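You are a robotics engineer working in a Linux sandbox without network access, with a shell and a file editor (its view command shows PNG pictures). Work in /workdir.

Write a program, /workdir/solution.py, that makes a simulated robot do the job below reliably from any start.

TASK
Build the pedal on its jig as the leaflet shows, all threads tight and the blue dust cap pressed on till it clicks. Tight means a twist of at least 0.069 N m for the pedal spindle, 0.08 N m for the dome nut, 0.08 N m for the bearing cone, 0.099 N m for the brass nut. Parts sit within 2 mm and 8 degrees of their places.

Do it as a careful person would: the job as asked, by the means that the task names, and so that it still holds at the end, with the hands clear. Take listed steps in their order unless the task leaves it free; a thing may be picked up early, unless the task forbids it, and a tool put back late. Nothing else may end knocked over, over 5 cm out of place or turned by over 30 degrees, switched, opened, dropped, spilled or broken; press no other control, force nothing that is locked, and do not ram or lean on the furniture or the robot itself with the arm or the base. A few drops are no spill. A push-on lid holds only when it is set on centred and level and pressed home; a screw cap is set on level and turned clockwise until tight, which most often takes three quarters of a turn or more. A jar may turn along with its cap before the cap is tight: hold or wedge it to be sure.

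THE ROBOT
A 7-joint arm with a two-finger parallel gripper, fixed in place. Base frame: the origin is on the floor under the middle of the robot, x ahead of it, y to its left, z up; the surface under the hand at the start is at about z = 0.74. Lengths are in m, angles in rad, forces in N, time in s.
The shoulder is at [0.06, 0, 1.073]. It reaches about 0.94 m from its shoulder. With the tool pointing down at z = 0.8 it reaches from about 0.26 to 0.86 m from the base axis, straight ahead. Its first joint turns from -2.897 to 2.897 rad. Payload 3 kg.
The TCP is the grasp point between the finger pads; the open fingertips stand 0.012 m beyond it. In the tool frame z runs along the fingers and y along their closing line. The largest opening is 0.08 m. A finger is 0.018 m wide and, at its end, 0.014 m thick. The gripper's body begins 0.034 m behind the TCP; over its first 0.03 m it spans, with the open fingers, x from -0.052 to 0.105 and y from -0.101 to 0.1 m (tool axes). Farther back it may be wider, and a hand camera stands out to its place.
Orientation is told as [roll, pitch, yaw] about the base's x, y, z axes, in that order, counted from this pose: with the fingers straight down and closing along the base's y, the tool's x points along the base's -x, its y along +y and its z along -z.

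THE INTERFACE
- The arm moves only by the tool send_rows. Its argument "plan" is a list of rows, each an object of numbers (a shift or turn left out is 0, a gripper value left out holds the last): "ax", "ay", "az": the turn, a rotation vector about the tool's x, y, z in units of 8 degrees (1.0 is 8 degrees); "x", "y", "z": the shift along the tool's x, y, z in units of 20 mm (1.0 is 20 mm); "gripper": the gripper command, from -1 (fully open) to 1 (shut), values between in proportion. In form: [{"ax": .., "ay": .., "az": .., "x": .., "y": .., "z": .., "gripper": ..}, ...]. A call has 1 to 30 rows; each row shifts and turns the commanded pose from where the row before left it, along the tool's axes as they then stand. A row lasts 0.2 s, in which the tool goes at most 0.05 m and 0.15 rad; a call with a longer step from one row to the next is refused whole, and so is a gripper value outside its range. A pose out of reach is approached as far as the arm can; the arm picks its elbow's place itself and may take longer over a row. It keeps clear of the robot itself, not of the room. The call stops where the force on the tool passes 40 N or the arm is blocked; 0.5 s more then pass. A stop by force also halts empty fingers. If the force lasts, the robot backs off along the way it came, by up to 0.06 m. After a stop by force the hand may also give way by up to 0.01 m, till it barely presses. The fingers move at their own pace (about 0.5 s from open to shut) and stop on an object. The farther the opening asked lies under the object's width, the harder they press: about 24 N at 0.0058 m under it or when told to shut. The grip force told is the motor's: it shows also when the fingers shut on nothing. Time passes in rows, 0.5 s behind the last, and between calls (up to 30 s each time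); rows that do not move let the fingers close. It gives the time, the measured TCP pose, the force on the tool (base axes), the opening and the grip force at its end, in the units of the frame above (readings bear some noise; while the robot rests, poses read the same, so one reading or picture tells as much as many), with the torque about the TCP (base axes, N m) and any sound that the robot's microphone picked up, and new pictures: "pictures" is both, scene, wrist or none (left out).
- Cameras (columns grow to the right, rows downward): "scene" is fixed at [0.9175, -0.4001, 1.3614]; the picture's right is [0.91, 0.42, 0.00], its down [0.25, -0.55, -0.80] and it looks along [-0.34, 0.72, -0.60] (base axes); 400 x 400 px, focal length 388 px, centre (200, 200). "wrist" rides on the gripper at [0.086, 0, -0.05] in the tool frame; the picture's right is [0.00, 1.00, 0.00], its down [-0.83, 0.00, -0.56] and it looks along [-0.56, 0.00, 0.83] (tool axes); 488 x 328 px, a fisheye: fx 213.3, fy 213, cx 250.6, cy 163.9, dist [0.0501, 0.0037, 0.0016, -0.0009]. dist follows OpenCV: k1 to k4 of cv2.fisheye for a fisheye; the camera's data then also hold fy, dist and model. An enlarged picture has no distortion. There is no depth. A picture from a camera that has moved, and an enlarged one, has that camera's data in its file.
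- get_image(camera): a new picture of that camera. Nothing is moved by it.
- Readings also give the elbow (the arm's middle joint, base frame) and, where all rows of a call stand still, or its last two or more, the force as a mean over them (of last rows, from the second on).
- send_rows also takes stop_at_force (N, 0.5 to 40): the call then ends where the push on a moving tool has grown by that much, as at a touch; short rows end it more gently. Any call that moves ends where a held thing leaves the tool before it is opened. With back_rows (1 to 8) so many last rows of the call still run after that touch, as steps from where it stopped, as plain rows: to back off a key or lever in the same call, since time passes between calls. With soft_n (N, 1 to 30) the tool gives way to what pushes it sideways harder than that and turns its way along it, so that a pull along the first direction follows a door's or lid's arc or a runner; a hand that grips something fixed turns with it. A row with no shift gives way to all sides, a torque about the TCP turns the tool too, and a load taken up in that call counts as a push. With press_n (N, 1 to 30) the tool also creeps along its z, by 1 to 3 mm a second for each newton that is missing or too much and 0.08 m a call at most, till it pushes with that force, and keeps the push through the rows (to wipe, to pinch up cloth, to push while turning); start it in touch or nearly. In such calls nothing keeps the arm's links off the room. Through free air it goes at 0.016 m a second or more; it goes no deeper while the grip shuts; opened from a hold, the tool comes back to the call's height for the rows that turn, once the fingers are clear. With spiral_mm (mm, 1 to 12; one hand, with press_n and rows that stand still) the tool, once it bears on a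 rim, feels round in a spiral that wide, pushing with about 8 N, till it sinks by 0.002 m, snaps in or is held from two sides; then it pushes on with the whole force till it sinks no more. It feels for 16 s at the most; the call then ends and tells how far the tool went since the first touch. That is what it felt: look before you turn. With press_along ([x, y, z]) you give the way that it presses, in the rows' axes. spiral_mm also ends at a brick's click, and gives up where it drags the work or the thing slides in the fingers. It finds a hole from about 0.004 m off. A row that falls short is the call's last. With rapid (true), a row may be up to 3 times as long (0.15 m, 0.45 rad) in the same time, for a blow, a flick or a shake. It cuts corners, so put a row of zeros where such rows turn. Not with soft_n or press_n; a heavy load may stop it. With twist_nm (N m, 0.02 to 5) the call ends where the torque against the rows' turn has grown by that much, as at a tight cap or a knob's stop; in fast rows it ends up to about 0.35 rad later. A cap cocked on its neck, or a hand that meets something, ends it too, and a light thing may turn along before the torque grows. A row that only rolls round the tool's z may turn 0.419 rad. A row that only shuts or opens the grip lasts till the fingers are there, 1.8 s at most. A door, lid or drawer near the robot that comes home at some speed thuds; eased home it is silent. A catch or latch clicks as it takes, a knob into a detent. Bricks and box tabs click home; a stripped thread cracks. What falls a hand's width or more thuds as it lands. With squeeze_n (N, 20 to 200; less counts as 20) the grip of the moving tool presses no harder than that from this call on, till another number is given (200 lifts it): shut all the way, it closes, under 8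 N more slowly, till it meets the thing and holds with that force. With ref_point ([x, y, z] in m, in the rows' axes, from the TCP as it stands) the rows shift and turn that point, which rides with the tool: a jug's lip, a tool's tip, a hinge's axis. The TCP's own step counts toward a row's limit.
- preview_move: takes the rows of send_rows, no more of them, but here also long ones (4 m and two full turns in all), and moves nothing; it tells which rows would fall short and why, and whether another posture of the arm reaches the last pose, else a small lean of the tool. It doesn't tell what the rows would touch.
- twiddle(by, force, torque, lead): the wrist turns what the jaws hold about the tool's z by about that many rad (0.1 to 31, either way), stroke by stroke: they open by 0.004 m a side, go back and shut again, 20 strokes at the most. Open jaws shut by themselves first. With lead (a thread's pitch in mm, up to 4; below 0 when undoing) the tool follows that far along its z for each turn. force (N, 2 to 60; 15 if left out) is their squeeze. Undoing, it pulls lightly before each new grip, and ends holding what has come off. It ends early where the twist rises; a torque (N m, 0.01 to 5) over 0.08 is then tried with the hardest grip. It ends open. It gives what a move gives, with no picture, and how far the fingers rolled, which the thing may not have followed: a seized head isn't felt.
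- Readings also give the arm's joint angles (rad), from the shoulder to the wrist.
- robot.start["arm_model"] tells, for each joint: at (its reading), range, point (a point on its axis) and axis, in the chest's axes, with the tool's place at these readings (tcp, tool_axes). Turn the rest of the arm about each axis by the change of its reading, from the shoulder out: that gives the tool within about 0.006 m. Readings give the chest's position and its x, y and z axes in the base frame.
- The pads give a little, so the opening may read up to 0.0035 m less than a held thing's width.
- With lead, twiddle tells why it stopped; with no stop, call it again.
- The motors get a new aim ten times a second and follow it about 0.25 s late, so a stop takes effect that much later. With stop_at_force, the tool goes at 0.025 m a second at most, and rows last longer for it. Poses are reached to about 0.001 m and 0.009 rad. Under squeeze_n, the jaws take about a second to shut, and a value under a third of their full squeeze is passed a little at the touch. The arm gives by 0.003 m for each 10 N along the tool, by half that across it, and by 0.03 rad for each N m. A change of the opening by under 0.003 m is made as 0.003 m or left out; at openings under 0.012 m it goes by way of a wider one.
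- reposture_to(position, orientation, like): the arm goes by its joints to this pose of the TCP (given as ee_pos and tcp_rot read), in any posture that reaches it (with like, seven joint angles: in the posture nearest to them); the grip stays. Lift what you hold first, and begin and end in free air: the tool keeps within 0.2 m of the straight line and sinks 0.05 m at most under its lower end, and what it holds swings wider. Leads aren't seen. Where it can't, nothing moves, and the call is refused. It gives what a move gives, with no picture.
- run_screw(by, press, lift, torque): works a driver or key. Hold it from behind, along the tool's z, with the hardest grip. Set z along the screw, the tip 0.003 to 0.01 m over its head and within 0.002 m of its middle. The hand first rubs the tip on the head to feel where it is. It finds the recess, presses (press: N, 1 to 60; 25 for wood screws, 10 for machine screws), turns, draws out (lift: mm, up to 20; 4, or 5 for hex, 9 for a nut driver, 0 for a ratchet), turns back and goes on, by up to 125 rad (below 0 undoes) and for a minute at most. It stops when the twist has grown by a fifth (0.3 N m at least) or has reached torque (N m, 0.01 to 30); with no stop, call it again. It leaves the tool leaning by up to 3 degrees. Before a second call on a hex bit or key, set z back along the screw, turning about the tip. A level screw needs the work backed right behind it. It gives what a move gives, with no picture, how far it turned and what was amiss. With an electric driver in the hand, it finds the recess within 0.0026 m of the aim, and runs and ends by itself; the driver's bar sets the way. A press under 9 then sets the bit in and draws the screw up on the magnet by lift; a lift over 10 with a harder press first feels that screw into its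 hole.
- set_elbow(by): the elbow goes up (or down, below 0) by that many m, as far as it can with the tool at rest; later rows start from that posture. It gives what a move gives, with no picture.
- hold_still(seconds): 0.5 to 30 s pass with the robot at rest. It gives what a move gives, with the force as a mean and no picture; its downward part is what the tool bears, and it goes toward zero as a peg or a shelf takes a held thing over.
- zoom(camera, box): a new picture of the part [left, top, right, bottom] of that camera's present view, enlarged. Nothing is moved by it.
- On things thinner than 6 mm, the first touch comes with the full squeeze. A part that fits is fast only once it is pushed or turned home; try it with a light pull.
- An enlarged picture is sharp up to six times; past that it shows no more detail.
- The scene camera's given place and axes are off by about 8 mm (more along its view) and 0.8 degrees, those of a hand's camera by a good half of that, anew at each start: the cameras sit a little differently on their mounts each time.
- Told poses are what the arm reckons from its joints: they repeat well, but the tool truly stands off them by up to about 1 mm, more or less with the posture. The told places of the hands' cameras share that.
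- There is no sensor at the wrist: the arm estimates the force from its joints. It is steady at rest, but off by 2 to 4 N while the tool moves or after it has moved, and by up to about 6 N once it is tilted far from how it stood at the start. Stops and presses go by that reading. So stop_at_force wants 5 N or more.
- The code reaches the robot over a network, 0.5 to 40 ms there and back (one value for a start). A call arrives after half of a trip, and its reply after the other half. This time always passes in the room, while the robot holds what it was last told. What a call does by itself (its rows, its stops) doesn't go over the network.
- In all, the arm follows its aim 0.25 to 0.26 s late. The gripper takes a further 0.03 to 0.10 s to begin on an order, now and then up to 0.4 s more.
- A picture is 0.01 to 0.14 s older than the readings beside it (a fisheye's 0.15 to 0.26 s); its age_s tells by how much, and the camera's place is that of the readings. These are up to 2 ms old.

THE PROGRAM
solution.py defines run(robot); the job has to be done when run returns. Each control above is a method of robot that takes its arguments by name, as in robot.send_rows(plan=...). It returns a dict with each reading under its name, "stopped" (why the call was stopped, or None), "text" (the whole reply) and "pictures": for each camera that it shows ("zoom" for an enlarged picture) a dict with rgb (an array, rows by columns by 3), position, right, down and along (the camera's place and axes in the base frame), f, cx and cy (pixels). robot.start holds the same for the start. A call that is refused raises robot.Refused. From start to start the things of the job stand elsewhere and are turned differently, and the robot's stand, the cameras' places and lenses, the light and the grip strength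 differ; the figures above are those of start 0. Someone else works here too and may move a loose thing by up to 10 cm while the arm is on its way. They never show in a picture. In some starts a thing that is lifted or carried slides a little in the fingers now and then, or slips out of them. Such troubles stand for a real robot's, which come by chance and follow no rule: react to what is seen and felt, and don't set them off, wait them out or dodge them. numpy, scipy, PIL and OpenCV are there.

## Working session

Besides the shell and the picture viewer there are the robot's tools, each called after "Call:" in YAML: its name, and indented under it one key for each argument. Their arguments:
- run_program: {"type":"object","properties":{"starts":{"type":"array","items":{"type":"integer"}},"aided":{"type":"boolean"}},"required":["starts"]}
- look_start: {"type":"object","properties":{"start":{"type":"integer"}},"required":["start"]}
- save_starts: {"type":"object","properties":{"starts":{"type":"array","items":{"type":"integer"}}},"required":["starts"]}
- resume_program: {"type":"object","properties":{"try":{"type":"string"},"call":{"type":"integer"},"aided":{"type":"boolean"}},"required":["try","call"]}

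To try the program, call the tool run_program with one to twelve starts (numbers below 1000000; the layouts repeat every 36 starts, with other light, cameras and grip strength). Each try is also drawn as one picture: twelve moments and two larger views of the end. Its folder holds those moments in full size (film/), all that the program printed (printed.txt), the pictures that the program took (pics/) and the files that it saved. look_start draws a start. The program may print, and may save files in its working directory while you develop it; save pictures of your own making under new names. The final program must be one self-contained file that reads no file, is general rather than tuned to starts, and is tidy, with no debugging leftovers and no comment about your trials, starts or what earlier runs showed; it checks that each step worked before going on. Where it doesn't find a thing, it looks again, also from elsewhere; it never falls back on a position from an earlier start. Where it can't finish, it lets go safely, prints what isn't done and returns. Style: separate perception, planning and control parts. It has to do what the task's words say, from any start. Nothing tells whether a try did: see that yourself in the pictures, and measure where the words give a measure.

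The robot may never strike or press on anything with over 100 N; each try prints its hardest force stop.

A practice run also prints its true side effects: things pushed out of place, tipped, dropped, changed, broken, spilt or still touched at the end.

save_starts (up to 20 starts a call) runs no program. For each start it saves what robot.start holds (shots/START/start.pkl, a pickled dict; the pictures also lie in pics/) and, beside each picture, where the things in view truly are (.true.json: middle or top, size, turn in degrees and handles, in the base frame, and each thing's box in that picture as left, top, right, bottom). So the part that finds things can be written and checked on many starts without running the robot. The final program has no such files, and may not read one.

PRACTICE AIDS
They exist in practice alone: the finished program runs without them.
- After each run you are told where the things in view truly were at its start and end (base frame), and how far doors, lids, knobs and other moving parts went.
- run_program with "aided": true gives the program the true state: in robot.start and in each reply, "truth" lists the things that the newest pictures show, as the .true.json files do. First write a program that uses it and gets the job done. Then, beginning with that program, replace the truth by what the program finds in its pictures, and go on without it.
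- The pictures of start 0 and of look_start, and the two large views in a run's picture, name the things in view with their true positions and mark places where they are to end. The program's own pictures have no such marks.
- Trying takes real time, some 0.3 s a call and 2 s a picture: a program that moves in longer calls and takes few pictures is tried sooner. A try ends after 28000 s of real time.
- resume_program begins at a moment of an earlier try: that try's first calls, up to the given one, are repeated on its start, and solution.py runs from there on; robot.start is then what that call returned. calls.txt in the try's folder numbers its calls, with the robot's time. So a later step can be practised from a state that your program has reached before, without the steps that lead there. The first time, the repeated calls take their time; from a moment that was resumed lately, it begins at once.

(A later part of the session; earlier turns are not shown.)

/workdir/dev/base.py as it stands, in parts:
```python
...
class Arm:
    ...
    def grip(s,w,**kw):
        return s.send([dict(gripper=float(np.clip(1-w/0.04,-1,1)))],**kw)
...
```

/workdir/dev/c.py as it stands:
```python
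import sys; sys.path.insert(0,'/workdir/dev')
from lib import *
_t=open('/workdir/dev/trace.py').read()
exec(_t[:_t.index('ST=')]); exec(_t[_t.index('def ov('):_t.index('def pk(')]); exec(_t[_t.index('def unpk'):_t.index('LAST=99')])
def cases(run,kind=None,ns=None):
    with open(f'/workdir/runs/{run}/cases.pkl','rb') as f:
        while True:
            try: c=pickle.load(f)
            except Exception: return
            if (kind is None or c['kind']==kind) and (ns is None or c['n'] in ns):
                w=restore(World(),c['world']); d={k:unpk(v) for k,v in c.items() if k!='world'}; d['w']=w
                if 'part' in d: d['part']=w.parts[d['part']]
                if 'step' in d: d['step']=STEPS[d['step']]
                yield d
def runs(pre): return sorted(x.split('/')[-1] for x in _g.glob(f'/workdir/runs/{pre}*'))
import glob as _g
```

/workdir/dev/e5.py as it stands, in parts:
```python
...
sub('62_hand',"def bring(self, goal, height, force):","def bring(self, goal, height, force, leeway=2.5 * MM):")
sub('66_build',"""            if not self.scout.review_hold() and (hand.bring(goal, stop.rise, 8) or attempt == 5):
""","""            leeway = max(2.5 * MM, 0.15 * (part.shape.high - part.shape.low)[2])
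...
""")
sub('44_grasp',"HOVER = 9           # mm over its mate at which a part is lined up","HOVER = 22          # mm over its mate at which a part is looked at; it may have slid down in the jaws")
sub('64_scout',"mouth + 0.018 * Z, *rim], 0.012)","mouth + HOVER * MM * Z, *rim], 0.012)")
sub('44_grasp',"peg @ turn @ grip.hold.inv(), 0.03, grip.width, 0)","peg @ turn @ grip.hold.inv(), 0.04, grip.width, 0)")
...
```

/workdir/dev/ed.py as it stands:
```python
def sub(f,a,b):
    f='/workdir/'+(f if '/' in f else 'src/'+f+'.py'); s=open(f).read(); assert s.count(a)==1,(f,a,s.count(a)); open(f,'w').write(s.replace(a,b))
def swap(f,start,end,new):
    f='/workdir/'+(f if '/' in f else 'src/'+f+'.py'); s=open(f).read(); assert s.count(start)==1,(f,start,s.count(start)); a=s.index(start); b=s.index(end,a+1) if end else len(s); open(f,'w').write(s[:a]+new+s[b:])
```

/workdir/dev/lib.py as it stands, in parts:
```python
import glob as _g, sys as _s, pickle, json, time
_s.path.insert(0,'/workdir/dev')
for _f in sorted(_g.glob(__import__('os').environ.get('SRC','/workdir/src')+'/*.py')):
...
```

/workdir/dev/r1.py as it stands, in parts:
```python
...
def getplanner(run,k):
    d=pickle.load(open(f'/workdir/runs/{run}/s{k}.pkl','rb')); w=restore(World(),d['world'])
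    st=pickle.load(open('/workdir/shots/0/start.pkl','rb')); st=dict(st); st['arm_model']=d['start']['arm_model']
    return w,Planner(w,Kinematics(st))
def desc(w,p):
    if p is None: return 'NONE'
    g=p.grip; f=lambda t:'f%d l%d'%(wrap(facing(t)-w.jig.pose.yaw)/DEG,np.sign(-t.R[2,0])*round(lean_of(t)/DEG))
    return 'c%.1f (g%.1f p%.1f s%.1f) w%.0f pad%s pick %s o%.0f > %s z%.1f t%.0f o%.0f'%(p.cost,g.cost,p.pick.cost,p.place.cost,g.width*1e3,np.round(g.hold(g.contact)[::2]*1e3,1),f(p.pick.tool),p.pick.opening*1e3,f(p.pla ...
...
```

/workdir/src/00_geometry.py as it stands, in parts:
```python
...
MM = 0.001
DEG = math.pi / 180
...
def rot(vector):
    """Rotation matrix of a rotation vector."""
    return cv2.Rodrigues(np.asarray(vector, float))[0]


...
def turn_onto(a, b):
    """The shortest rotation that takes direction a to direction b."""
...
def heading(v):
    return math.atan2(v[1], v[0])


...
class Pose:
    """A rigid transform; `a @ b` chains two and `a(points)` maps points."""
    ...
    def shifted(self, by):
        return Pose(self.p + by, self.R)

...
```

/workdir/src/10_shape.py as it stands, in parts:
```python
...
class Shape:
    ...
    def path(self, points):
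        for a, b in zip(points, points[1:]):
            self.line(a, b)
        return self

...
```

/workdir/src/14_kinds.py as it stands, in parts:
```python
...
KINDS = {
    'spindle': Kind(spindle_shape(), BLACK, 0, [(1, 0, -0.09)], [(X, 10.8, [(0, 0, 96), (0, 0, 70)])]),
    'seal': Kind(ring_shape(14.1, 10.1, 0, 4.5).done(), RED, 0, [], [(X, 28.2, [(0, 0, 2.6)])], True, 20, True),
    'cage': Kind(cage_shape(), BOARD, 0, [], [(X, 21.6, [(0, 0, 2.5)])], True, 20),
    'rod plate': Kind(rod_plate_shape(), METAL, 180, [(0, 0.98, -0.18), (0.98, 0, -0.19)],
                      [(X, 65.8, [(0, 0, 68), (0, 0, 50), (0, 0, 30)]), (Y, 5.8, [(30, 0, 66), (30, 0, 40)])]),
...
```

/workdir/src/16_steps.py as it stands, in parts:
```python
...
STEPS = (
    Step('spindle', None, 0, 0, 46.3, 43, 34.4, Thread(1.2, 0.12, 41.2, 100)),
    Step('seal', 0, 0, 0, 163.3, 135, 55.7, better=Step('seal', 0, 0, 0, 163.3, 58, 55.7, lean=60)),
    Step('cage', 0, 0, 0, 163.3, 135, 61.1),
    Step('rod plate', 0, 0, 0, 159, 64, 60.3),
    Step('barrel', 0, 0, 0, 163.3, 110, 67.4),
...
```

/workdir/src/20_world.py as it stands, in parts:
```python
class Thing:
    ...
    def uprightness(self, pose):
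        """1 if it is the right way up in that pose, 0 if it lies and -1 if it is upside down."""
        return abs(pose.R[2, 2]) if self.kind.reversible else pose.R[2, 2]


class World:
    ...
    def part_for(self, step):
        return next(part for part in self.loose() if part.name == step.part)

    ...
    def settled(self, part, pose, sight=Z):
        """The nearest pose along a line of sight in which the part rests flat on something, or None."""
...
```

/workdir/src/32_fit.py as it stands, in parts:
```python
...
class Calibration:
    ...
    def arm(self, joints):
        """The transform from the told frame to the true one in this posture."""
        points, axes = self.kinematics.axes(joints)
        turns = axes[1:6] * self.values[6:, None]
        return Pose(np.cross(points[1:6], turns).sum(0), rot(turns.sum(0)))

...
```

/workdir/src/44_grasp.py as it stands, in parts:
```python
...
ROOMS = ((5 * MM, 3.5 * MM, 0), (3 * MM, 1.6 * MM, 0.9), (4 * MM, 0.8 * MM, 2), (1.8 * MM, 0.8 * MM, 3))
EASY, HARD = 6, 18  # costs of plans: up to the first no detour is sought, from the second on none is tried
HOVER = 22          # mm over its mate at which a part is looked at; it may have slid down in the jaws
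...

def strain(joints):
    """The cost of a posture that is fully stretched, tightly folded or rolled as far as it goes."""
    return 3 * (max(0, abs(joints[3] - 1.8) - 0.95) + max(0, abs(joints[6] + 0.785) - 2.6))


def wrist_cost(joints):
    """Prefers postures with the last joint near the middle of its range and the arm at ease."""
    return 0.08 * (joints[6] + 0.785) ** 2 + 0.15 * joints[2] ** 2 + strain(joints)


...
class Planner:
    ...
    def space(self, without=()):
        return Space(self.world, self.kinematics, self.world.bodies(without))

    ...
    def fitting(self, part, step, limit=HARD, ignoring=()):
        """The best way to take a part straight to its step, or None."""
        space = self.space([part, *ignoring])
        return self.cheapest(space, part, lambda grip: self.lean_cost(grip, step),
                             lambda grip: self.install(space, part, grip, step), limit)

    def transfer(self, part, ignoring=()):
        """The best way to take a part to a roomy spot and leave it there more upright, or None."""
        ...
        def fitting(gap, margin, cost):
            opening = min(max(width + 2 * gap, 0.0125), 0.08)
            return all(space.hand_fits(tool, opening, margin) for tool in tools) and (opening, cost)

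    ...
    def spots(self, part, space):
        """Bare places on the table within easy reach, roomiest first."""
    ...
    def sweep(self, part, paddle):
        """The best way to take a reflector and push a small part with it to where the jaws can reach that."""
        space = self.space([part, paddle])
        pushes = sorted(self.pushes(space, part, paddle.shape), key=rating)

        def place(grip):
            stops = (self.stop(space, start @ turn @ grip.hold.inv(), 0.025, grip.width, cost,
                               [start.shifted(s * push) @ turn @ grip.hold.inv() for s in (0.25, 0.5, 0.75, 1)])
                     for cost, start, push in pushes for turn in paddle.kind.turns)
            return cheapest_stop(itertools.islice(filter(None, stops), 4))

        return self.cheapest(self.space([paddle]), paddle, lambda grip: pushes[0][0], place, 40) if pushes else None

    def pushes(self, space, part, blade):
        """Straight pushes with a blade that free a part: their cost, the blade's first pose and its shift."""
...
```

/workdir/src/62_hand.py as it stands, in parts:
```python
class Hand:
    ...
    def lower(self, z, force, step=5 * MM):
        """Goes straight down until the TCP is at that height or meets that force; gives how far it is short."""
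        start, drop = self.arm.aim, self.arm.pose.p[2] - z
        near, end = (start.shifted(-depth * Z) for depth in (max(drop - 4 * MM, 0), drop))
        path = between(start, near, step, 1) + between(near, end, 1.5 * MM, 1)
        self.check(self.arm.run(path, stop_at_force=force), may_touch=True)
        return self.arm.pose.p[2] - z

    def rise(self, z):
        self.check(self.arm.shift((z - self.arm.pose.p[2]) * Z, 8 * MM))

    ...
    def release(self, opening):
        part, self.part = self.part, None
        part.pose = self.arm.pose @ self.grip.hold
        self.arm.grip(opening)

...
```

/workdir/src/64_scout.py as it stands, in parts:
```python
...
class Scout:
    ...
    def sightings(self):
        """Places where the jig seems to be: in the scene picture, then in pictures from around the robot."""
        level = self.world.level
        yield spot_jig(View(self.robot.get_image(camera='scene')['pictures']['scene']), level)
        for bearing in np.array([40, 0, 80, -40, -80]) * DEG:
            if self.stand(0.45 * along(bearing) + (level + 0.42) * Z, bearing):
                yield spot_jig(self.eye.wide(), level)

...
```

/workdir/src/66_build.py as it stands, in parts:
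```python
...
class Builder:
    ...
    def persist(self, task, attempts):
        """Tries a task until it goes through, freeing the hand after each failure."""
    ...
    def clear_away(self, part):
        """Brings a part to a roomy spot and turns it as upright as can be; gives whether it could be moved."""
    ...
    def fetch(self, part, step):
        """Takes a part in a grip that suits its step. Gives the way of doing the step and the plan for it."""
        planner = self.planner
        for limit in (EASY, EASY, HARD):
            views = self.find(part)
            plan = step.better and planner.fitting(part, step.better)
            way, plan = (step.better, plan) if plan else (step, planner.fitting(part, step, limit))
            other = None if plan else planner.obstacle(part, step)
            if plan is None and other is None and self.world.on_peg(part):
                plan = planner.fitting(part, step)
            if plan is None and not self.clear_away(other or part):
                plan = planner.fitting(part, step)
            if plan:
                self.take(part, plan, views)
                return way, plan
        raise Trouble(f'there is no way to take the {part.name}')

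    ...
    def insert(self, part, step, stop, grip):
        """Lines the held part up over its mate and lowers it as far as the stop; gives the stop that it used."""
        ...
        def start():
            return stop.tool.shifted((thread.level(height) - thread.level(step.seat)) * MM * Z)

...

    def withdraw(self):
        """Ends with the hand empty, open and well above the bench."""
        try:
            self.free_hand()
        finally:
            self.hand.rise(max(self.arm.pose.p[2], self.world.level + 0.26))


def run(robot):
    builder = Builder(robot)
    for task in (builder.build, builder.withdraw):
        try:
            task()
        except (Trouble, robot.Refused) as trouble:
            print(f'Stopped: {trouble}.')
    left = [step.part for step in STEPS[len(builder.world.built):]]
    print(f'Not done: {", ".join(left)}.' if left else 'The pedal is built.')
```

```bash
cd /workdir/dev; cat > /tmp/e.py <<'EOF'
import sys; sys.path.insert(0,'/workdir/dev')
from ed import *
swap('44_grasp','def strain(joints):','def wrist_cost','''def strain(joints):
    """The cost of a posture that is fully stretched, tightly folded, rolled to the end or locked in the wrist."""
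    locked = abs(math.sin(joints[4])) * max(0, 1 - abs(joints[5]) / 0.35)
    return 3 * (max(0, abs(joints[3] - 1.8) - 0.95) + max(0, abs(joints[6] + 0.785) - 2.6) + locked)


''')
swap('66_build','    def withdraw(self):','def run(robot)','''    def withdraw(self):
        """Ends with the hand empty, open and well above the bench."""
        hand = self.hand
        with contextlib.suppress(Trouble, self.refused):
            self.persist(self.free_hand, 3)
        if hand.part:
            with contextlib.suppress(Trouble):
                hand.lower(self.world.level, 6, 2.5 * MM)
                hand.release(hand.grip.width + 6 * MM)
        hand.rise(max(self.arm.pose.p[2], self.world.level + 0.26))


''')
sub('66_build','''            if plan is None and not self.clear_away(other or part):
                plan = planner.fitting(part, step)''','''            if plan is None and not self.clear_away(other or part):
                plan = planner.fitting(part, step, UTMOST)''')
sub('44_grasp','''EASY, HARD = 6, 18  # costs of plans: up to the first no detour is sought, from the second on none is tried''',
'''EASY, HARD, UTMOST = 6, 18, 40  # costs of plans that are taken at once, after a detour, and if nothing else helps''')
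sub('44_grasp','lambda grip: pushes[0][0], place, 40) if','lambda grip: pushes[0][0], place, UTMOST) if')
sub('64_scout','''        for bearing in np.array([40, 0, 80, -40, -80]) * DEG:''','''        for bearing in heading(self.arm.pose.p) + np.array([0, -35, 35]) * DEG:''')
EOF
python /tmp/e.py; cat ../src/14_kinds.py ../src/20_world.py; cat p1.py
```

```text
UNSEEN, WOOD, BOARD, METAL, BLACK, TEAL, BLUE, RED, AMBER, BRASS = range(10)


@dataclass(eq=False)
class Kind:
    """What there is to know about a sort of thing in order to find it and to take it."""

    shape: Shape
    colour: int
    period: int = 0         # degrees about its axis after which it looks the same; 0 if it is round
    rests: tuple = ()       # directions, other than its axis, that point up when it lies still
    pinches: tuple = ()     # closing line, width and contact points (mm) of each way to grip it; best first
    reversible: bool = False    # whether it works either way up
    squeeze: float = 200    # the hardest grip that it may get (N)
    soft: bool = False      # whether shut jaws would squash it
    give: float = 0         # the share of its width that it loses in a grip
    keyed: bool = False     # whether its holder sets its heading
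    marks: Shape = None     # of a part whose outline stays the same when it is turned over: what does change

    def orientations(self, step, ups=None):
        """Its attitudes on a level surface, about `step` apart."""
        for up in ups or (Z, *self.rests):
            on_end = abs(up[2]) == 1
            period = self.period * DEG if on_end else 2 * math.pi
            for share in steps(period, step)[1:]:
                yield rot(share * period * Z) @ turn_onto(up, Z)

    def turns(self):
        """The turns about its axis that leave it looking the same."""
        return [Pose(R=rot(angle * DEG * Z)) for angle in range(0, 360, self.period or 15)]

    def twins(self):
        """The same with its reversals."""
        return self.turns + [pose.turned(math.pi * X, self.shape.centre) for pose in self.turns if self.reversible]

    def nearest_twin(self, pose, like):
        """Of the poses that look the same as `pose`, the one nearest to `like`."""
        pose = min((pose @ twin for twin in self.twins), key=lambda twin: twin.gap(like)[1])
        return pose if self.period else Pose(pose.p, turn_onto(like.R[:, 2], pose.R[:, 2]) @ like.R)

    def nearest_rest(self, up):
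        """The direction nearest to `up` (its own axes) that points up in one of its rests."""
        turns = [twin.R for twin in self.twins] + [rot(heading(up) * Z)] * (not self.period)
        return max((R @ unit(rest) for rest in (Z, *self.rests) for R in turns), key=lambda rest: rest @ up)


KINDS = {
    'spindle': Kind(spindle_shape(), BLACK, 0, [(1, 0, -0.09)], [(X, 10.8, [(0, 0, 96), (0, 0, 70)])]),
    'seal': Kind(ring_shape(14.1, 10.1, 0, 4.5).done(), RED, 0, [], [(X, 28.2, [(0, 0, 2.6)])], True, 20, True),
    'cage': Kind(cage_shape(), BOARD, 0, [], [(X, 21.6, [(0, 0, 2.5)])], True, 20),
    'rod plate': Kind(rod_plate_shape(), METAL, 180, [(0, 0.98, -0.18), (0.98, 0, -0.19)],
                      [(X, 65.8, [(0, 0, 68), (0, 0, 50), (0, 0, 30)]), (Y, 5.8, [(30, 0, 66), (30, 0, 40)])]),
    'barrel': Kind(barrel_shape(), METAL, 0, [X], [(X, 17, [(0, 0, 61), (0, 0, 45)])], True),
    'block': Kind(block_shape(), BLACK, 360, [-Z, X, -X, Y, -Y],
                  [(Y, 25.4, [(3, 0, 60), (3, 0, 48), (3, 0, 35), (3, 0, 12)]),
                   (X, 28.7, [(3.35, 0, 60), (3.35, 0, 45), (3.35, 0, 15)]), (Z, 69.8, [(3, 0, 34.9)])],
                  give=0.028, marks=block_shape(marks_only=True)),
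    'reflector': Kind(Shape().prism(box(3.8, 15.9), 0, 57.9).done(), AMBER, 180, [X],
                      [(X, 3.7, [(0, 0, 53.5)]), (Y, 15.6, [(0, 0, 55), (0, 0, 42)]), (X, 3.7, [(0, 5, 54.5)])],
                      True, 20, keyed=True),
    'cup plate': Kind(cup_plate_shape(), METAL, 180, [-Z], [(Y, 34, [(0, 0, 2)]), (Y, 28.2, [(32, 0, 2)])]),
    'dome nut': Kind(dome_nut_shape(), METAL, 60, [-Z, X], [(X, 11, [(0, 0, 5.5)]), (Y, 12.7, [(0, 0, 5)])]),
    'cone': Kind(cone_shape(), BLACK, 60, [-Z, (0.96, 0, -0.29)], [(X, 15, [(0, 0, 9.5)]), (Y, 19.5, [(0, 0, 4)])]),
    'washer': Kind(ring_shape(9, 4.8, 0, 2).done(), METAL, 0, [], [(X, 18, [(0, 0, 2)])], True, 20),
    'brass nut': Kind(Shape(1.0).prism(hexagon(13), 0, 7).circle(4.1, 7).circle(4.1, 0).done(), BRASS, 60,
                      [X], [(X, 13, [(0, 0, 5)]), (Y, 15, [(0, 0, 3.5)])], True),
    'cap': Kind(Shape().lathe([(15.5, 0), (15.5, 24.1), (12, 28.1)]).circle(13.4, 0).done(), BLUE, 0,
                [-Z, X], [(X, 31, [(0, 0, 19), (0, 0, 13), (0, 0, 7)])], squeeze=20, soft=True),
}
JIG = Kind(jig_shape(), TEAL, 360)
LEAFLET = Kind(leaflet_shape(), METAL, 360)

# What each board carries when it is stocked: the part and the place of its foot (mm).
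STOCK = ([('seal', -61, -94, 24), ('cage', -1, -94, 22), ('cage', 59, -94, 22), ('cup plate', -1, -42, 24),
          ('barrel', 39, 82, 10), ('spindle', -46, 82, 12), ('rod plate', -1, 17, 17.5)],
         [('washer', 0, -40, 22), ('cone', -58, -40, 20), ('brass nut', 58, -40, 20), ('cap', 58, 20, 10),
          ('reflector', -57.5, 20.5, 10), ('reflector', 0.5, 20.5, 10), ('block', -48, 84, 10), ('block', 38, 83, 10),
          ('dome nut', -30, -93, 18), ('dome nut', 30, -93, 18)])
BOARDS = (Kind(board_shape([((-61, -94), (12, 24), (9, 28)), ((-1, -94), (9, 22), (5.2, 25)),
                            ((59, -94), (9, 22), (5.2, 25)), ((-1, -42), (9, 24), (4.5, 28)),
                            ((-1, 17), (10, 22), (4.8, 28)), ((39, 82), (5, 30)), ((-46, 82), (12, 31))]), BOARD),
          Kind(board_shape([((0, -40), (7.5, 22), (3.4, 24)), ((-58, -40), (5.3, 20), (3.3, 30)),
                            ((58, -40), (5.3, 20), (3.3, 26)), ((58, 20), (12, 17)),
                            ((-30, -93), (4.5, 18), (2.2, 23)), ((30, -93), (4.5, 18), (2.2, 23)),
                            ((-48, 84), (2.8, 25)), ((38, 83), (2.8, 25))], holders=[(-57.5, 20.5), (0.5, 20.5)]), BOARD))
BLANK = board_shape([])

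TIPS = 12 * MM      # how far the fingers reach beyond the TCP
FINGERS = {side: finger_shape(side) for side in (1, -1)}
PALM = Shape().solid(box(56, 202), -100, box(50, 202), -34).done(halo=0)
HAND = hand_shape()
CAMERA_MOUNT = Pose(np.array([87.55, 0.61, -51.0]) * MM, rot([-0.46816, -0.46731, 1.51953]))


class Thing:
    """Something on the bench. It has no pose while its place is unknown."""

    def __init__(self, name, kind, pose=None, deck=None, home=None):
        self.name, self.kind, self.shape, self.pose = name, kind, kind.shape, pose
        self.deck = deck    # half length, half width and height of a flat top that things can stand on
        self.home = home    # the board that has a peg for it, and its place there

    @property
    def centre(self):
        return self.pose(self.shape.centre)

    def uprightness(self, pose):
        """1 if it is the right way up in that pose, 0 if it lies and -1 if it is upside down."""
        return abs(pose.R[2, 2]) if self.kind.reversible else pose.R[2, 2]


class World:
    """What the robot knows of the bench."""

    def __init__(self):
        self.level = 0.74
        self.jig = Thing('jig', JIG, deck=(0.056, 0.037, 0.01))
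        self.leaflet = Thing('leaflet', LEAFLET)
        self.boards = [Thing('board', kind, deck=(0.087, 0.117, 0.01)) for kind in BOARDS]
        self.clutter = []
        self.built = []         # the parts of the steps that are done
        self.mirages = []       # kinds and places of parts that a near look did not bear out
        self.table = None       # the corners of the table's top
        self.parts = [Thing(name, KINDS[name], home=(board, np.array(place) * MM))
                      for board, stock in zip(self.boards, STOCK) for name, *place in stock]

    def known(self, without=()):
        things = [self.jig, self.leaflet] + self.boards + self.clutter + self.parts
        return [thing for thing in things if thing.pose is not None and thing not in without]

    def bodies(self, without=()):
        return [(thing.shape, thing.pose) for thing in self.known(without)]

    def floor(self, points):
        """Height of the table, board or jig base under each point."""
        heights = np.full(np.shape(points)[:-1], self.level)
        for thing in [self.jig] + self.boards:
            if thing.pose is not None:
                local = (points - thing.pose.p) @ thing.pose.R
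                heights[(np.abs(local[..., :2]) < thing.deck[:2]).all(-1)] = self.level + thing.deck[2]
        return heights

    def wall_distance(self, point):
        """How far a point lies short of the wall, which is taken to begin a little way behind the leaflet."""
        return math.inf if self.jig.pose is None else 0.46 - self.jig.pose.inv()(point)[1]

    def taken(self, part, pose):
        """Whether another part fills the room that this one would take in that pose."""
        core = pose(part.shape.core)
        return any(np.mean(other.shape.distance(other.pose.inv()(core)) < 0) > 0.6
                   for other in self.parts if other is not part and other.pose is not None)

    def letdowns(self, part, pose):
        """How often such a part was looked for in vain near that pose."""
        centre = pose(part.shape.centre)
        return sum(kind is part.kind and np.linalg.norm(place - centre) < 0.012 for kind, place in self.mirages)

    def bears(self, part, pose):
        """Whether the part could lie there, on the table or on something that stands on it."""
        corners = pose(part.shape.hull)
        on_table = cv2.pointPolygonTest(np.float32(self.table[:, :2]), pose(part.shape.centre)[:2], True) > -6 * MM
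        return on_table and -6 * MM < (corners[:, 2] - self.floor(corners)).min() < 6 * MM

    def loose(self):
        return [part for part in self.parts if part not in self.built]

    def strays(self):
        return [part for part in self.loose() if part.pose is not None and not self.on_peg(part)]

    def fixed(self):
        return [self.jig, self.leaflet] + self.boards + self.built

    def part_for(self, step):
        return next(part for part in self.loose() if part.name == step.part)

    def peg(self, part):
        board, place = part.home
        return board.pose @ Pose(place)

    def on_peg(self, part, within=8 * MM):
        return part.pose is not None and np.linalg.norm(self.peg(part)(part.shape.centre) - part.centre) < within

    def mate(self, step):
        return self.jig if step.mate is None else self.built[step.mate]

    def seat(self, step, height=None):
        """The pose of a step's part in line with its mate's mouth, at its seat or another height (mm)."""
        mate = self.mate(step).pose
        mouth = mate([step.x * MM, 0, self.level + step.entry * MM - mate.p[2]])
        height = step.seat if height is None else height
        yaw = mate.yaw if self.mate(step).kind.period else self.jig.pose.yaw
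        return upright([*mouth[:2], self.level + height * MM], yaw + step.turn * DEG)

    def move_mate(self, step, entry):
        """Notes that the step's entry has been seen at that pose, if its mate is one that can move."""
        if step.rocks:
            mate = self.mate(step)
            mate.pose = entry @ self.seat(step, step.entry).inv() @ mate.pose

    def nominal(self, step):
        """The seat of a step's part if nothing had any play."""
        mate = self.jig.pose if step.mate is None else self.nominal(STEPS[step.mate])
        return upright([*mate(step.x * MM * X)[:2], self.level + step.seat * MM], mate.yaw + step.turn * DEG)

    def height(self, pose):
        """Of a pose above the bench, in mm."""
        return (pose.p[2] - self.level) / MM

    def in_line(self, part, step, below):
        """Whether the part stands in line with its seat, with its foot under that height."""
        if part.pose is None:
            return False
        off = np.linalg.norm((part.centre - self.nominal(step)(part.shape.centre))[:2])
        return (off < (4.5 if step.x or step.thread else 2.5) * MM and part.pose.tilt < (15 if step.thread else 8) * DEG
                and step.seat - 2 < self.height(part.pose) < below)

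    def support(self, part, point):
        """The height of what a part would rest on at that point: a peg of its kind, or the floor."""
        pegs = [self.peg(other).p for other in self.parts if other.kind is part.kind]
        return next((peg[2] for peg in pegs if np.linalg.norm((peg - point)[:2]) < 6 * MM), self.floor(point))

    def settled(self, part, pose, sight=Z):
        """The nearest pose along a line of sight in which the part rests flat on something, or None."""
        centre = pose(part.shape.centre)
        R = turn_onto(pose.R @ part.kind.nearest_rest(pose.R[2]), Z) @ pose.R
        if part.kind.keyed and self.on_peg(part):
            R = self.peg(part).R
        pose = Pose(centre - R @ part.shape.centre, R)
        lowest = pose(part.shape.hull)[:, 2].min()
        for reach in sorted(np.arange(-24, 25, 2) * MM, key=abs):
            height = self.support(part, centre + reach * sight / sight[2])
            if abs(lowest + reach - height) < 1.1 * MM:
                return pose.shifted((height - lowest) * sight / sight[2])
        return None
from s4 import *
import sys
def desc(w,p):
    if p is None: return 'NONE'
    g=p.grip; f=lambda t:'f%d l%d'%(wrap(facing(t)-w.jig.pose.yaw)/DEG,np.sign(-t.R[2,0])*lean_of(t)/DEG)
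    return 'c%.1f w%.0f pad%s pick %s o%.0f > %s z%.0f o%.0f'%(p.cost,g.width*1e3,np.round(g.hold(g.contact)[::2]*1e3).astype(int),f(p.pick.tool),p.pick.opening*1e3,f(p.place.tool),w.height(p.place.tool@g.hold),p.place.opening*1e3)
def move(w,pl,part):
    t=time.time(); p=pl.transfer(part); print('   T',part.name,'tilt %d'%(part.pose.tilt/DEG),desc(w,p),'%.1fs'%(time.time()-t))
    if p is None:
        o=pl.obstacle(part)
        return o and move(w,pl,o)
    if p: part.pose=w.settled(part,p.place.tool@p.grip.hold) or p.place.tool@p.grip.hold
    return p
if __name__=='__main__':
 for i in list(map(int,sys.argv[2:])) or SEEN:
    vs,w,cal=loadw(i); pl=Planner(w,cal.kinematics); print('==',i); T=time.time()
    for p in w.parts:
        s=w.settled(p,p.pose)
        if s and s.gap(p.pose)[1]<(20 if p.shape.radius<0.02 else 6 if p.name=='cup plate' else 3)*DEG: p.pose=s
    for r in range(4):
        t=time.time(); A=pl.awkward(); print('  awkward',[p.name for p in A],'%.1fs'%(time.time()-t))
        if not [p for p in A if move(w,pl,p)]: break
    for k,st in enumerate(STEPS):
        part=w.part_for(st)
        if st.better: t=time.time(); print('   better',desc(w,pl.fitting(part,st.better)),'%.1fs'%(time.time()-t))
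        for n in range(3):
            t=time.time(); p=pl.fitting(part,st,EASY); t=time.time()-t
            if p is None or p.cost>float(sys.argv[1]) or t>2: print('  ',k,st.part,'tilt %d'%(part.pose.tilt/DEG),desc(w,p),'%.1fs'%t)
            if p or not move(w,pl,part): break
        part.pose=w.seat(st); w.built.append(part)
    print('   total %.0f s'%(time.time()-T))
```

```bash
cd /workdir/dev; python - <<'EOF'
from ed import *
sub('64_scout','heading(self.arm.pose.p) + np.array','heading(self.robot.start[\'ee_pos\']) + np.array')
EOF
cat > d1.py <<'EOF'
# dropped parts: can they be fetched?
from r1 import *
rng=np.random.default_rng(1)
run=sys.argv[1]; names=sys.argv[2:]
seen=set()
for k,st in enumerate(STEPS):
    if st.part in seen or (names and st.part.replace(' ','_') not in names): continue
    seen.add(st.part)
    for up in (Z,*KINDS[st.part].rests):
      for rep in range(2):
        w,pl=getplanner(run,k); part=w.part_for(st); part.pose=None
        s=pl.spots(part,pl.space())[2+rep]
        P=Pose(s,rot(rng.uniform(0,6.3)*Z)@turn_onto(up,Z)); P=P.shifted((s-P(part.shape.centre))*[1,1,0]); part.pose=P.shifted((w.level-P(part.shape.hull)[:,2].min())*Z)
        out=[]; t=time.time()
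        for n in range(4):
            p=(st.better and pl.fitting(part,st.better)) or pl.fitting(part,st,EASY)
            if p: out.append('fit '+desc(w,p)); break
            q=pl.transfer(part)
            if q is None or (n and part.uprightness(q.place.tool@q.grip.hold)<part.uprightness(part.pose)+.3):
                out.append('utmost '+desc(w,pl.fitting(part,st,UTMOST))); break
            out.append('T c%.0f t%.0f'%(q.cost,(q.place.tool@q.grip.hold).tilt/DEG)); part.pose=w.settled(part,q.place.tool@q.grip.hold)
        print(st.part,np.round(up,1),' ; '.join(out),'%.0fs'%(time.time()-t),flush=True)
        if len(out)==1 and out[0].startswith('fit'): break
EOF
export OMP_NUM_THREADS=1; (python d1.py 038_start186 spindle seal cage rod_plate barrel reflector > /tmp/a.txt & python d1.py 038_start186 block cup_plate dome_nut cone washer brass_nut cap > /tmp/b.txt; wait) 2>&1; cat /tmp/a.txt /tmp/b.txt | cut -c1-170
```

```text
spindle [0. 0. 1.] fit c0.3 (g0.0 p0.0 s0.3) w11 pad[0. 4.] pick f149 l0 o21 > f-125 l0 z41.2 t0 o21 0s
spindle [ 1.   0.  -0.1] T c19 t95 ; utmost c13.9 (g3.5 p4.0 s6.3) w11 pad[ 0.  10.5] pick f163 l-50 o21 > f55 l45 z41.2 t0 o21 9s
spindle [ 1.   0.  -0.1] T c19 t95 ; utmost NONE 9s
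seal [0. 0. 1.] fit c4.9 (g3.0 p0.0 s1.9) w28 pad[ 0.  10.5] pick f149 l0 o38 > f-180 l0 z122.6 t0 o38 1s
cage [0. 0. 1.] fit c4.7 (g3.0 p0.0 s1.7) w22 pad[ 0.  10.5] pick f149 l0 o32 > f-180 l0 z122.7 t0 o32 1s
rod plate [0. 0. 1.] fit c0.6 (g0.3 p0.0 s0.3) w66 pad[0. 8.] pick f107 l0 o76 > f90 l0 z60.3 t0 o76 0s
rod plate [ 0.   1.  -0.2] T c9 t0 ; fit c0.6 (g0.3 p0.0 s0.3) w66 pad[0. 8.] pick f133 l0 o76 > f90 l0 z60.3 t0 o76 2s
rod plate [ 0.   1.  -0.2] T c20 t100 ; T c9 t5 ; fit c0.7 (g0.3 p0.1 s0.3) w66 pad[0. 8.] pick f-136 l0 o76 > f90 l0 z60.3 t0 o76 1s
rod plate [ 1.   0.  -0.2] T c8 t0 ; fit c0.6 (g0.3 p0.0 s0.3) w66 pad[0. 8.] pick f103 l0 o76 > f90 l0 z60.3 t0 o76 2s
rod plate [ 1.   0.  -0.2] T c8 t0 ; fit c0.6 (g0.3 p0.0 s0.3) w66 pad[0. 8.] pick f103 l0 o76 > f90 l0 z60.3 t0 o76 1s
barrel [0. 0. 1.] fit c0.8 (g0.0 p0.0 s0.8) w17 pad[0. 4.] pick f149 l0 o27 > f-180 l0 z69.8 t0 o27 1s
barrel [1. 0. 0.] T c7 t0 ; fit c0.8 (g0.0 p0.0 s0.8) w17 pad[0. 4.] pick f149 l0 o27 > f-180 l0 z69.8 t0 o27 9s
barrel [1. 0. 0.] T c6 t0 ; fit c0.8 (g0.0 p0.0 s0.8) w17 pad[0. 4.] pick f149 l0 o27 > f-180 l0 z69.8 t0 o27 2s
reflector [0. 0. 1.] fit c0.5 (g0.0 p0.2 s0.3) w4 pad[0. 4.] pick f-120 l0 o14 > f91 l0 z128.0 t0 o14 0s
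reflector [1. 0. 0.] utmost NONE 0s
reflector [1. 0. 0.] utmost NONE 0s
block [0. 0. 1.] fit c0.6 (g0.0 p0.2 s0.3) w25 pad[0. 4.] pick f49 l0 o35 > f179 l0 z72.0 t0 o35 1s
block [-0. -0. -1.] T c24 t90 ; T c6 t5 ; fit c0.6 (g0.0 p0.3 s0.3) w25 pad[0. 4.] pick f-105 l0 o35 > f179 l0 z72.0 t0 o35 8s
block [-0. -0. -1.] T c24 t95 ; T c6 t5 ; fit c0.5 (g0.0 p0.1 s0.3) w25 pad[0. 4.] pick f74 l0 o35 > f179 l0 z72.0 t0 o35 4s
block [1. 0. 0.] T c5 t0 ; fit c0.4 (g0.0 p0.0 s0.3) w25 pad[0. 4.] pick f104 l0 o35 > f179 l0 z72.0 t0 o35 1s
block [1. 0. 0.] T c7 t5 ; fit c0.5 (g0.0 p0.1 s0.3) w25 pad[0. 4.] pick f74 l0 o35 > f179 l0 z72.0 t0 o35 1s
block [-1. -0. -0.] T c5 t0 ; fit c0.8 (g0.0 p0.4 s0.3) w25 pad[0. 4.] pick f-75 l0 o35 > f179 l0 z72.0 t0 o35 1s
block [-1. -0. -0.] T c6 t5 ; fit c0.6 (g0.0 p0.3 s0.3) w25 pad[0. 4.] pick f-105 l0 o35 > f179 l0 z72.0 t0 o35 1s
block [0. 1. 0.] T c13 t5 ; fit c0.8 (g0.0 p0.4 s0.3) w25 pad[0. 4.] pick f-75 l0 o35 > f179 l0 z72.0 t0 o35 2s
block [0. 1. 0.] T c7 t0 ; fit c0.8 (g0.0 p0.4 s0.3) w25 pad[0. 4.] pick f14 l0 o35 > f179 l0 z72.0 t0 o35 1s
block [-0. -1. -0.] T c11 t5 ; fit c0.4 (g0.0 p0.0 s0.3) w25 pad[0. 4.] pick f104 l0 o35 > f179 l0 z72.0 t0 o35 2s
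block [-0. -1. -0.] T c7 t0 ; fit c0.3 (g0.0 p0.0 s0.3) w25 pad[0. 4.] pick f164 l0 o35 > f179 l0 z72.0 t0 o35 1s
cup plate [0. 0. 1.] fit c5.5 (g3.0 p2.2 s0.4) w34 pad[ 0.  10.5] pick f-120 l0 o42 > f-180 l0 z137.0 t0 o44 0s
cup plate [-0. -0. -1.] T c36 t180 ; utmost NONE 1s
cup plate [-0. -0. -1.] T c36 t180 ; utmost NONE 1s
dome nut [0. 0. 1.] fit c0.7 (g0.3 p0.0 s0.4) w11 pad[0. 8.] pick f124 l0 o21 > f-125 l0 z145.5 t0 o21 0s
dome nut [-0. -0. -1.] T c29 t115 ; T c13 t25 ; fit c0.7 (g0.3 p0.0 s0.4) w11 pad[0. 8.] pick f104 l0 o21 > f-125 l0 z145.5 t0 o21 3s
dome nut [-0. -0. -1.] T c29 t115 ; T c13 t25 ; fit c0.7 (g0.3 p0.0 s0.4) w11 pad[0. 8.] pick f104 l0 o21 > f-125 l0 z145.5 t0 o21 2s
dome nut [1. 0. 0.] T c12 t25 ; fit c0.7 (g0.3 p0.0 s0.4) w11 pad[0. 8.] pick f104 l0 o21 > f-125 l0 z145.5 t0 o21 0s
dome nut [1. 0. 0.] T c15 t25 ; fit c0.7 (g0.3 p0.0 s0.4) w11 pad[0. 8.] pick f98 l0 o21 > f-125 l0 z145.5 t0 o21 1s
cone [0. 0. 1.] fit c0.7 (g0.3 p0.0 s0.3) w15 pad[0. 8.] pick f169 l0 o25 > f-125 l0 z149.5 t0 o25 0s
cone [-0. -0. -1.] T c29 t110 ; T c16 t25 ; fit c0.7 (g0.3 p0.0 s0.3) w15 pad[0. 8.] pick f98 l0 o25 > f-125 l0 z149.5 t0 o25 3s
cone [-0. -0. -1.] T c29 t110 ; T c16 t25 ; fit c0.7 (g0.3 p0.0 s0.3) w15 pad[0. 8.] pick f98 l0 o25 > f-125 l0 z149.5 t0 o25 2s
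cone [ 1.   0.  -0.3] T c15 t25 ; fit c0.7 (g0.3 p0.0 s0.3) w15 pad[0. 8.] pick f98 l0 o25 > f-125 l0 z149.5 t0 o25 1s
cone [ 1.   0.  -0.3] T c17 t25 ; fit c0.7 (g0.3 p0.0 s0.3) w15 pad[0. 8.] pick f98 l0 o25 > f-125 l0 z149.5 t0 o25 1s
washer [0. 0. 1.] fit c5.8 (g3.0 p2.0 s0.8) w18 pad[ 0.  10.5] pick f149 l0 o26 > f-180 l0 z154.5 t0 o28 0s
brass nut [0. 0. 1.] fit c0.7 (g0.3 p0.0 s0.3) w13 pad[0. 8.] pick f156 l0 o23 > f-125 l0 z162.4 t0 o23 0s
brass nut [1. 0. 0.] T c12 t25 ; fit c0.7 (g0.3 p0.0 s0.3) w13 pad[0. 8.] pick f134 l0 o23 > f-125 l0 z162.4 t0 o23 2s
brass nut [1. 0. 0.] T c11 t155 ; fit c0.7 (g0.3 p0.0 s0.3) w13 pad[0. 8.] pick f104 l0 o23 > f-125 l0 z162.4 t0 o23 1s
cap [0. 0. 1.] fit c0.9 (g0.0 p0.0 s0.9) w31 pad[0. 4.] pick f149 l0 o41 > f-180 l0 z139.5 t0 o41 1s
cap [-0. -0. -1.] T c24 t100 ; T c7 t20 ; fit c0.9 (g0.0 p0.0 s0.9) w31 pad[0. 4.] pick f120 l0 o41 > f-180 l0 z139.5 t0 o41 21s
cap [-0. -0. -1.] T c24 t100 ; T c7 t20 ; fit c0.9 (g0.0 p0.0 s0.9) w31 pad[0. 4.] pick f120 l0 o41 > f-180 l0 z139.5 t0 o41 3s
cap [1. 0. 0.] T c6 t5 ; fit c0.9 (g0.0 p0.0 s0.9) w31 pad[0. 4.] pick f120 l0 o41 > f-180 l0 z139.5 t0 o41 3s
cap [1. 0. 0.] T c6 t10 ; fit c0.9 (g0.0 p0.0 s0.9) w31 pad[0. 4.] pick f119 l0 o41 > f-180 l0 z139.5 t0 o41 2s
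```

```bash
cd /workdir/runs; grep -H "left the tool\|slipped out\|thud" 02[4-9]*/log.txt 03*/log.txt | cut -c1-220 | head -40; ls -d 02[5-9]* 03[0-8]* | wc -l
```

```text
025_start2/log.txt: 374 235   * send_rows z152.3 F [-3.2, -10.3, 11.6] o10.2 stopped in row 3: the held thing left the tool; the commanded pose is now the measured one
025_start2/log.txt: 374 235 TROUBLE the cage slipped out of the jaws
025_start2/log.txt: 423 268   * send_rows z194.0 F [0.8, -1.2, 0.1] o0.3 stopped in row 5: the held thing left the tool; the commanded pose is now the measured one
025_start2/log.txt: 423 268 TROUBLE the cage slipped out of the jaws
025_start2/log.txt: 745 498   * send_rows z91.7 F [0.5, -1.9, 0.2] o0.0 stopped in row 2: the held thing left the tool; the commanded pose is now the measured one
025_start2/log.txt: 745 498 TROUBLE the reflector slipped out of the jaws
028_start37/log.txt: 923 579   * send_rows z168.2 F [0.7, 0.3, -1.8] o0.0 stopped in row 6: the held thing left the tool; the commanded pose is now the measured one
028_start37/log.txt: 923 579 TROUBLE the dome nut slipped out of the jaws o0.0 F21.4
028_start37/log.txt: 966 609   * send_rows z196.2 F [0.2, 0.0, -0.5] o0.0 stopped in row 7: the held thing left the tool; the commanded pose is now the measured one
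028_start37/log.txt: 966 609 TROUBLE the dome nut slipped out of the jaws o0.0 F21.3
028_start39/log.txt: 356 194 TROUBLE the seal slipped out of the jaws o23.3 F0.8
028_start39/log.txt: 407 244 TROUBLE the seal slipped out of the jaws o24.1 F0.5
028_start39/log.txt: 460 295 TROUBLE the seal slipped out of the jaws o23.8 F0.0
028_start39/log.txt: 510 343 TROUBLE the seal slipped out of the jaws o23.9 F0.0
028_start50/log.txt: 187 139   * send_rows z120.3 F [-1.0, -0.9, 0.4] o0.0 stopped in row 4: the held thing left the tool; the commanded pose is now the measured one
028_start50/log.txt: 187 139 TROUBLE the dome nut slipped out of the jaws o0.0 F33.1
028_start89/log.txt:1286 779   * send_rows z194.9 F [1.6, -1.6, 2.1] o0.0 stopped in row 3: the held thing left the tool; the commanded pose is now the measured one
028_start89/log.txt:1286 779 TROUBLE the brass nut slipped out of the jaws o0.0 F24.4
028_start89/log.txt:1315 804   * send_rows z195.3 F [-0.1, 1.3, 0.7] o0.0 stopped in row 3: the held thing left the tool; the commanded pose is now the measured one
028_start89/log.txt:1315 804 TROUBLE the brass nut slipped out of the jaws o0.0 F22.3
028_start89/log.txt:1344 829   * send_rows z194.5 F [0.9, 0.0, 0.8] o0.0 stopped in row 3: the held thing left the tool; the commanded pose is now the measured one
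028_start89/log.txt:1344 829 TROUBLE the brass nut slipped out of the jaws o0.0 F24.5
028_start89/log.txt:1373 854   * send_rows z195.0 F [2.1, -0.5, 1.2] o0.0 stopped in row 3: the held thing left the tool; the commanded pose is now the measured one
028_start89/log.txt:1373 854 TROUBLE the brass nut slipped out of the jaws o0.0 F23.1
028_start89/log.txt:1404 881   * send_rows z194.7 F [1.7, -0.3, 1.6] o0.0 stopped in row 3: the held thing left the tool; the commanded pose is now the measured one
028_start89/log.txt:1404 881 TROUBLE the brass nut slipped out of the jaws o0.0 F22.2
028_start89/log.txt:1436 909   * send_rows z194.9 F [0.7, 0.7, 2.1] o0.0 stopped in row 3: the held thing left the tool; the commanded pose is now the measured one
028_start89/log.txt:1436 909 TROUBLE the brass nut slipped out of the jaws o0.0 F24.3
028_start89/log.txt:1465 934   * send_rows z194.5 F [0.8, 0.6, 0.8] o0.0 stopped in row 3: the held thing left the tool; the commanded pose is now the measured one
028_start89/log.txt:1465 934 TROUBLE the brass nut slipped out of the jaws o0.0 F24.3
032_start86/log.txt: 137 100   * send_rows z103.4 F [-1.8, 1.1, -0.1] o0.0 stopped in row 7: the held thing left the tool; the commanded pose is now the measured one
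032_start86/log.txt: 137 100 TROUBLE the dome nut slipped out of the jaws o0.0 F18.8
032_start91/log.txt: 576 353 TROUBLE the reflector slipped out of the jaws o3.5 F17.2
033_start115/log.txt: 695 413   * send_rows z111.2 F [-0.7, -1.6, 0.1] o0.0 stopped in row 5: the held thing left the tool; the commanded pose is now the measured one
033_start115/log.txt: 695 413 TROUBLE the rod plate slipped out of the jaws o0.0 F22.7
038_start190/log.txt: 596 366   * send_rows z90.1 F [-0.4, 0.8, 1.0] o0.0 stopped in row 4: the held thing left the tool; the commanded pose is now the measured one
038_start190/log.txt: 596 366 TROUBLE the block slipped out of the jaws o0.0 F30.8
038_start194/log.txt:1667 1058   * send_rows z151.2 F [0.2, 0.4, -0.2] o0.0 stopped in row 18: the held thing left the tool; the commanded pose is now the measured one
038_start194/log.txt:1667 1058 TROUBLE the block slipped out of the jaws o0.0 F19.2
69
```

```bash
cd /workdir/dev; python - <<'EOF'
from ed import *
sub('14_kinds',"[(X, 3.7, [(0, 0, 53.5)]), (Y, 15.6, [(0, 0, 55), (0, 0, 42)]), (X, 3.7, [(0, 5, 54.5)])],\n                      True, 20, keyed=True),",
"[(X, 3.7, [(0, 0, 53.5)]), (Y, 15.6, [(0, 0, 55), (0, 0, 42), (1, 0, 46)]),\n                       (X, 3.7, [(0, 5, 54.5)])], True, 20, keyed=True),")
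EOF
export OMP_NUM_THREADS=1; (python d1.py 038_start186 reflector > /tmp/a.txt; python d1.py 038_start182 reflector >> /tmp/a.txt; python d1.py 038_start185 reflector >> /tmp/a.txt ) & python d1.py 038_start185 spindle > /tmp/b.txt; wait; cat /tmp/a.txt /tmp/b.txt | cut -c1-170
```

```text
reflector [0. 0. 1.] fit c0.3 (g0.0 p0.0 s0.3) w4 pad[0. 4.] pick f139 l0 o14 > f91 l0 z128.0 t0 o14 0s
reflector [1. 0. 0.] T c23 t90 ; utmost c22.9 (g6.5 p3.4 s13.0) w16 pad[ 5.5 10.3] pick f-75 l15 o24 > f1 l-75 z128.0 t0 o26 2s
reflector [1. 0. 0.] T c23 t90 ; utmost c22.9 (g6.5 p3.4 s13.0) w16 pad[ 5.5 10.3] pick f-75 l15 o24 > f1 l-75 z128.0 t0 o26 1s
reflector [0. 0. 1.] fit c0.3 (g0.0 p0.0 s0.3) w4 pad[0. 4.] pick f139 l0 o14 > f90 l0 z128.0 t0 o14 0s
reflector [1. 0. 0.] T c23 t90 ; utmost NONE 1s
reflector [1. 0. 0.] T c23 t90 ; utmost NONE 1s
reflector [0. 0. 1.] fit c0.3 (g0.0 p0.0 s0.3) w4 pad[0. 4.] pick f139 l0 o14 > f91 l0 z128.0 t0 o14 0s
reflector [1. 0. 0.] T c23 t90 ; utmost NONE 3s
reflector [1. 0. 0.] T c23 t90 ; utmost NONE 3sTraceback (most recent call last):
  File "/workdir/dev/d1.py", line 12, in <module>
    s=pl.spots(part,pl.space())[2+rep]
      ~~~~~~~~~~~~~~~~~~~~~~~~~^^^^^^^
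IndexError: list index out of range
```

```bash
cd /workdir/dev; python - <<'EOF'
from ed import *
sub('14_kinds',"(1, 0, 46)","(1.9, 0, 46)")
sub('dev/d1.py',"[2+rep]","[rep]")
EOF
export OMP_NUM_THREADS=1; (python d1.py 038_start186 reflector > /tmp/a.txt; python d1.py 038_start182 reflector >> /tmp/a.txt; python d1.py 038_start185 reflector >> /tmp/a.txt ) & (python d1.py 038_start185 spindle > /tmp/b.txt;  python d1.py 038_start182 spindle >> /tmp/b.txt); wait; cat /tmp/a.txt /tmp/b.txt | cut -c1-170
```

```text
reflector [0. 0. 1.] fit c0.3 (g0.0 p0.0 s0.3) w4 pad[0. 4.] pick f139 l0 o14 > f91 l0 z128.0 t0 o14 0s
reflector [1. 0. 0.] T c22 t85 ; utmost c17.5 (g6.5 p1.5 s9.5) w16 pad[-5.5 10.3] pick f-45 l-25 o26 > f-178 l65 z128.0 t0 o26 3s
reflector [1. 0. 0.] T c22 t85 ; utmost c17.5 (g6.5 p1.5 s9.5) w16 pad[-5.5 10.3] pick f-45 l-25 o26 > f-178 l65 z128.0 t0 o26 2s
reflector [0. 0. 1.] fit c0.3 (g0.0 p0.0 s0.3) w4 pad[0. 4.] pick f139 l0 o14 > f90 l0 z128.0 t0 o14 1s
reflector [1. 0. 0.] T c22 t85 ; utmost c17.4 (g6.5 p1.1 s9.8) w16 pad[-5.5 10.3] pick f135 l-25 o26 > f-179 l65 z128.0 t0 o26 2s
reflector [1. 0. 0.] T c22 t95 ; utmost c16.8 (g6.5 p5.0 s5.3) w16 pad[-5.5 10.3] pick f165 l-45 o24 > f-179 l45 z128.0 t0 o26 2s
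reflector [0. 0. 1.] fit c0.3 (g0.0 p0.0 s0.3) w4 pad[0. 4.] pick f139 l0 o14 > f91 l0 z128.0 t0 o14 0s
reflector [1. 0. 0.] T c22 t85 ; utmost c17.9 (g6.5 p6.1 s5.3) w16 pad[-5.5 10.3] pick f-65 l-45 o24 > f-178 l45 z128.0 t0 o26 3s
reflector [1. 0. 0.] T c22 t85 ; utmost c17.9 (g6.5 p6.1 s5.3) w16 pad[-5.5 10.3] pick f-65 l-45 o24 > f-178 l45 z128.0 t0 o26 3s
spindle [0. 0. 1.] fit c0.3 (g0.0 p0.0 s0.3) w11 pad[0. 4.] pick f149 l0 o21 > f-125 l0 z41.2 t0 o21 0s
spindle [ 1.   0.  -0.1] T c20 t95 ; utmost NONE 12s
spindle [0. 0. 1.] fit c0.3 (g0.0 p0.0 s0.3) w11 pad[0. 4.] pick f149 l0 o21 > f-124 l0 z41.2 t0 o21 0s
spindle [ 1.   0.  -0.1] T c19 t95 ; utmost c17.6 (g2.5 p6.3 s8.8) w11 pad[-5.   9.3] pick f170 l-55 o19 > f-170 l40 z41.2 t0 o21 16s
spindle [ 1.   0.  -0.1] T c20 t95 ; utmost NONE 6sTraceback (most recent call last):
  File "/workdir/dev/d1.py", line 12, in <module>
    s=pl.spots(part,pl.space())[rep]
      ~~~~~~~~~~~~~~~~~~~~~~~~~^^^^^
IndexError: list index out of range
```

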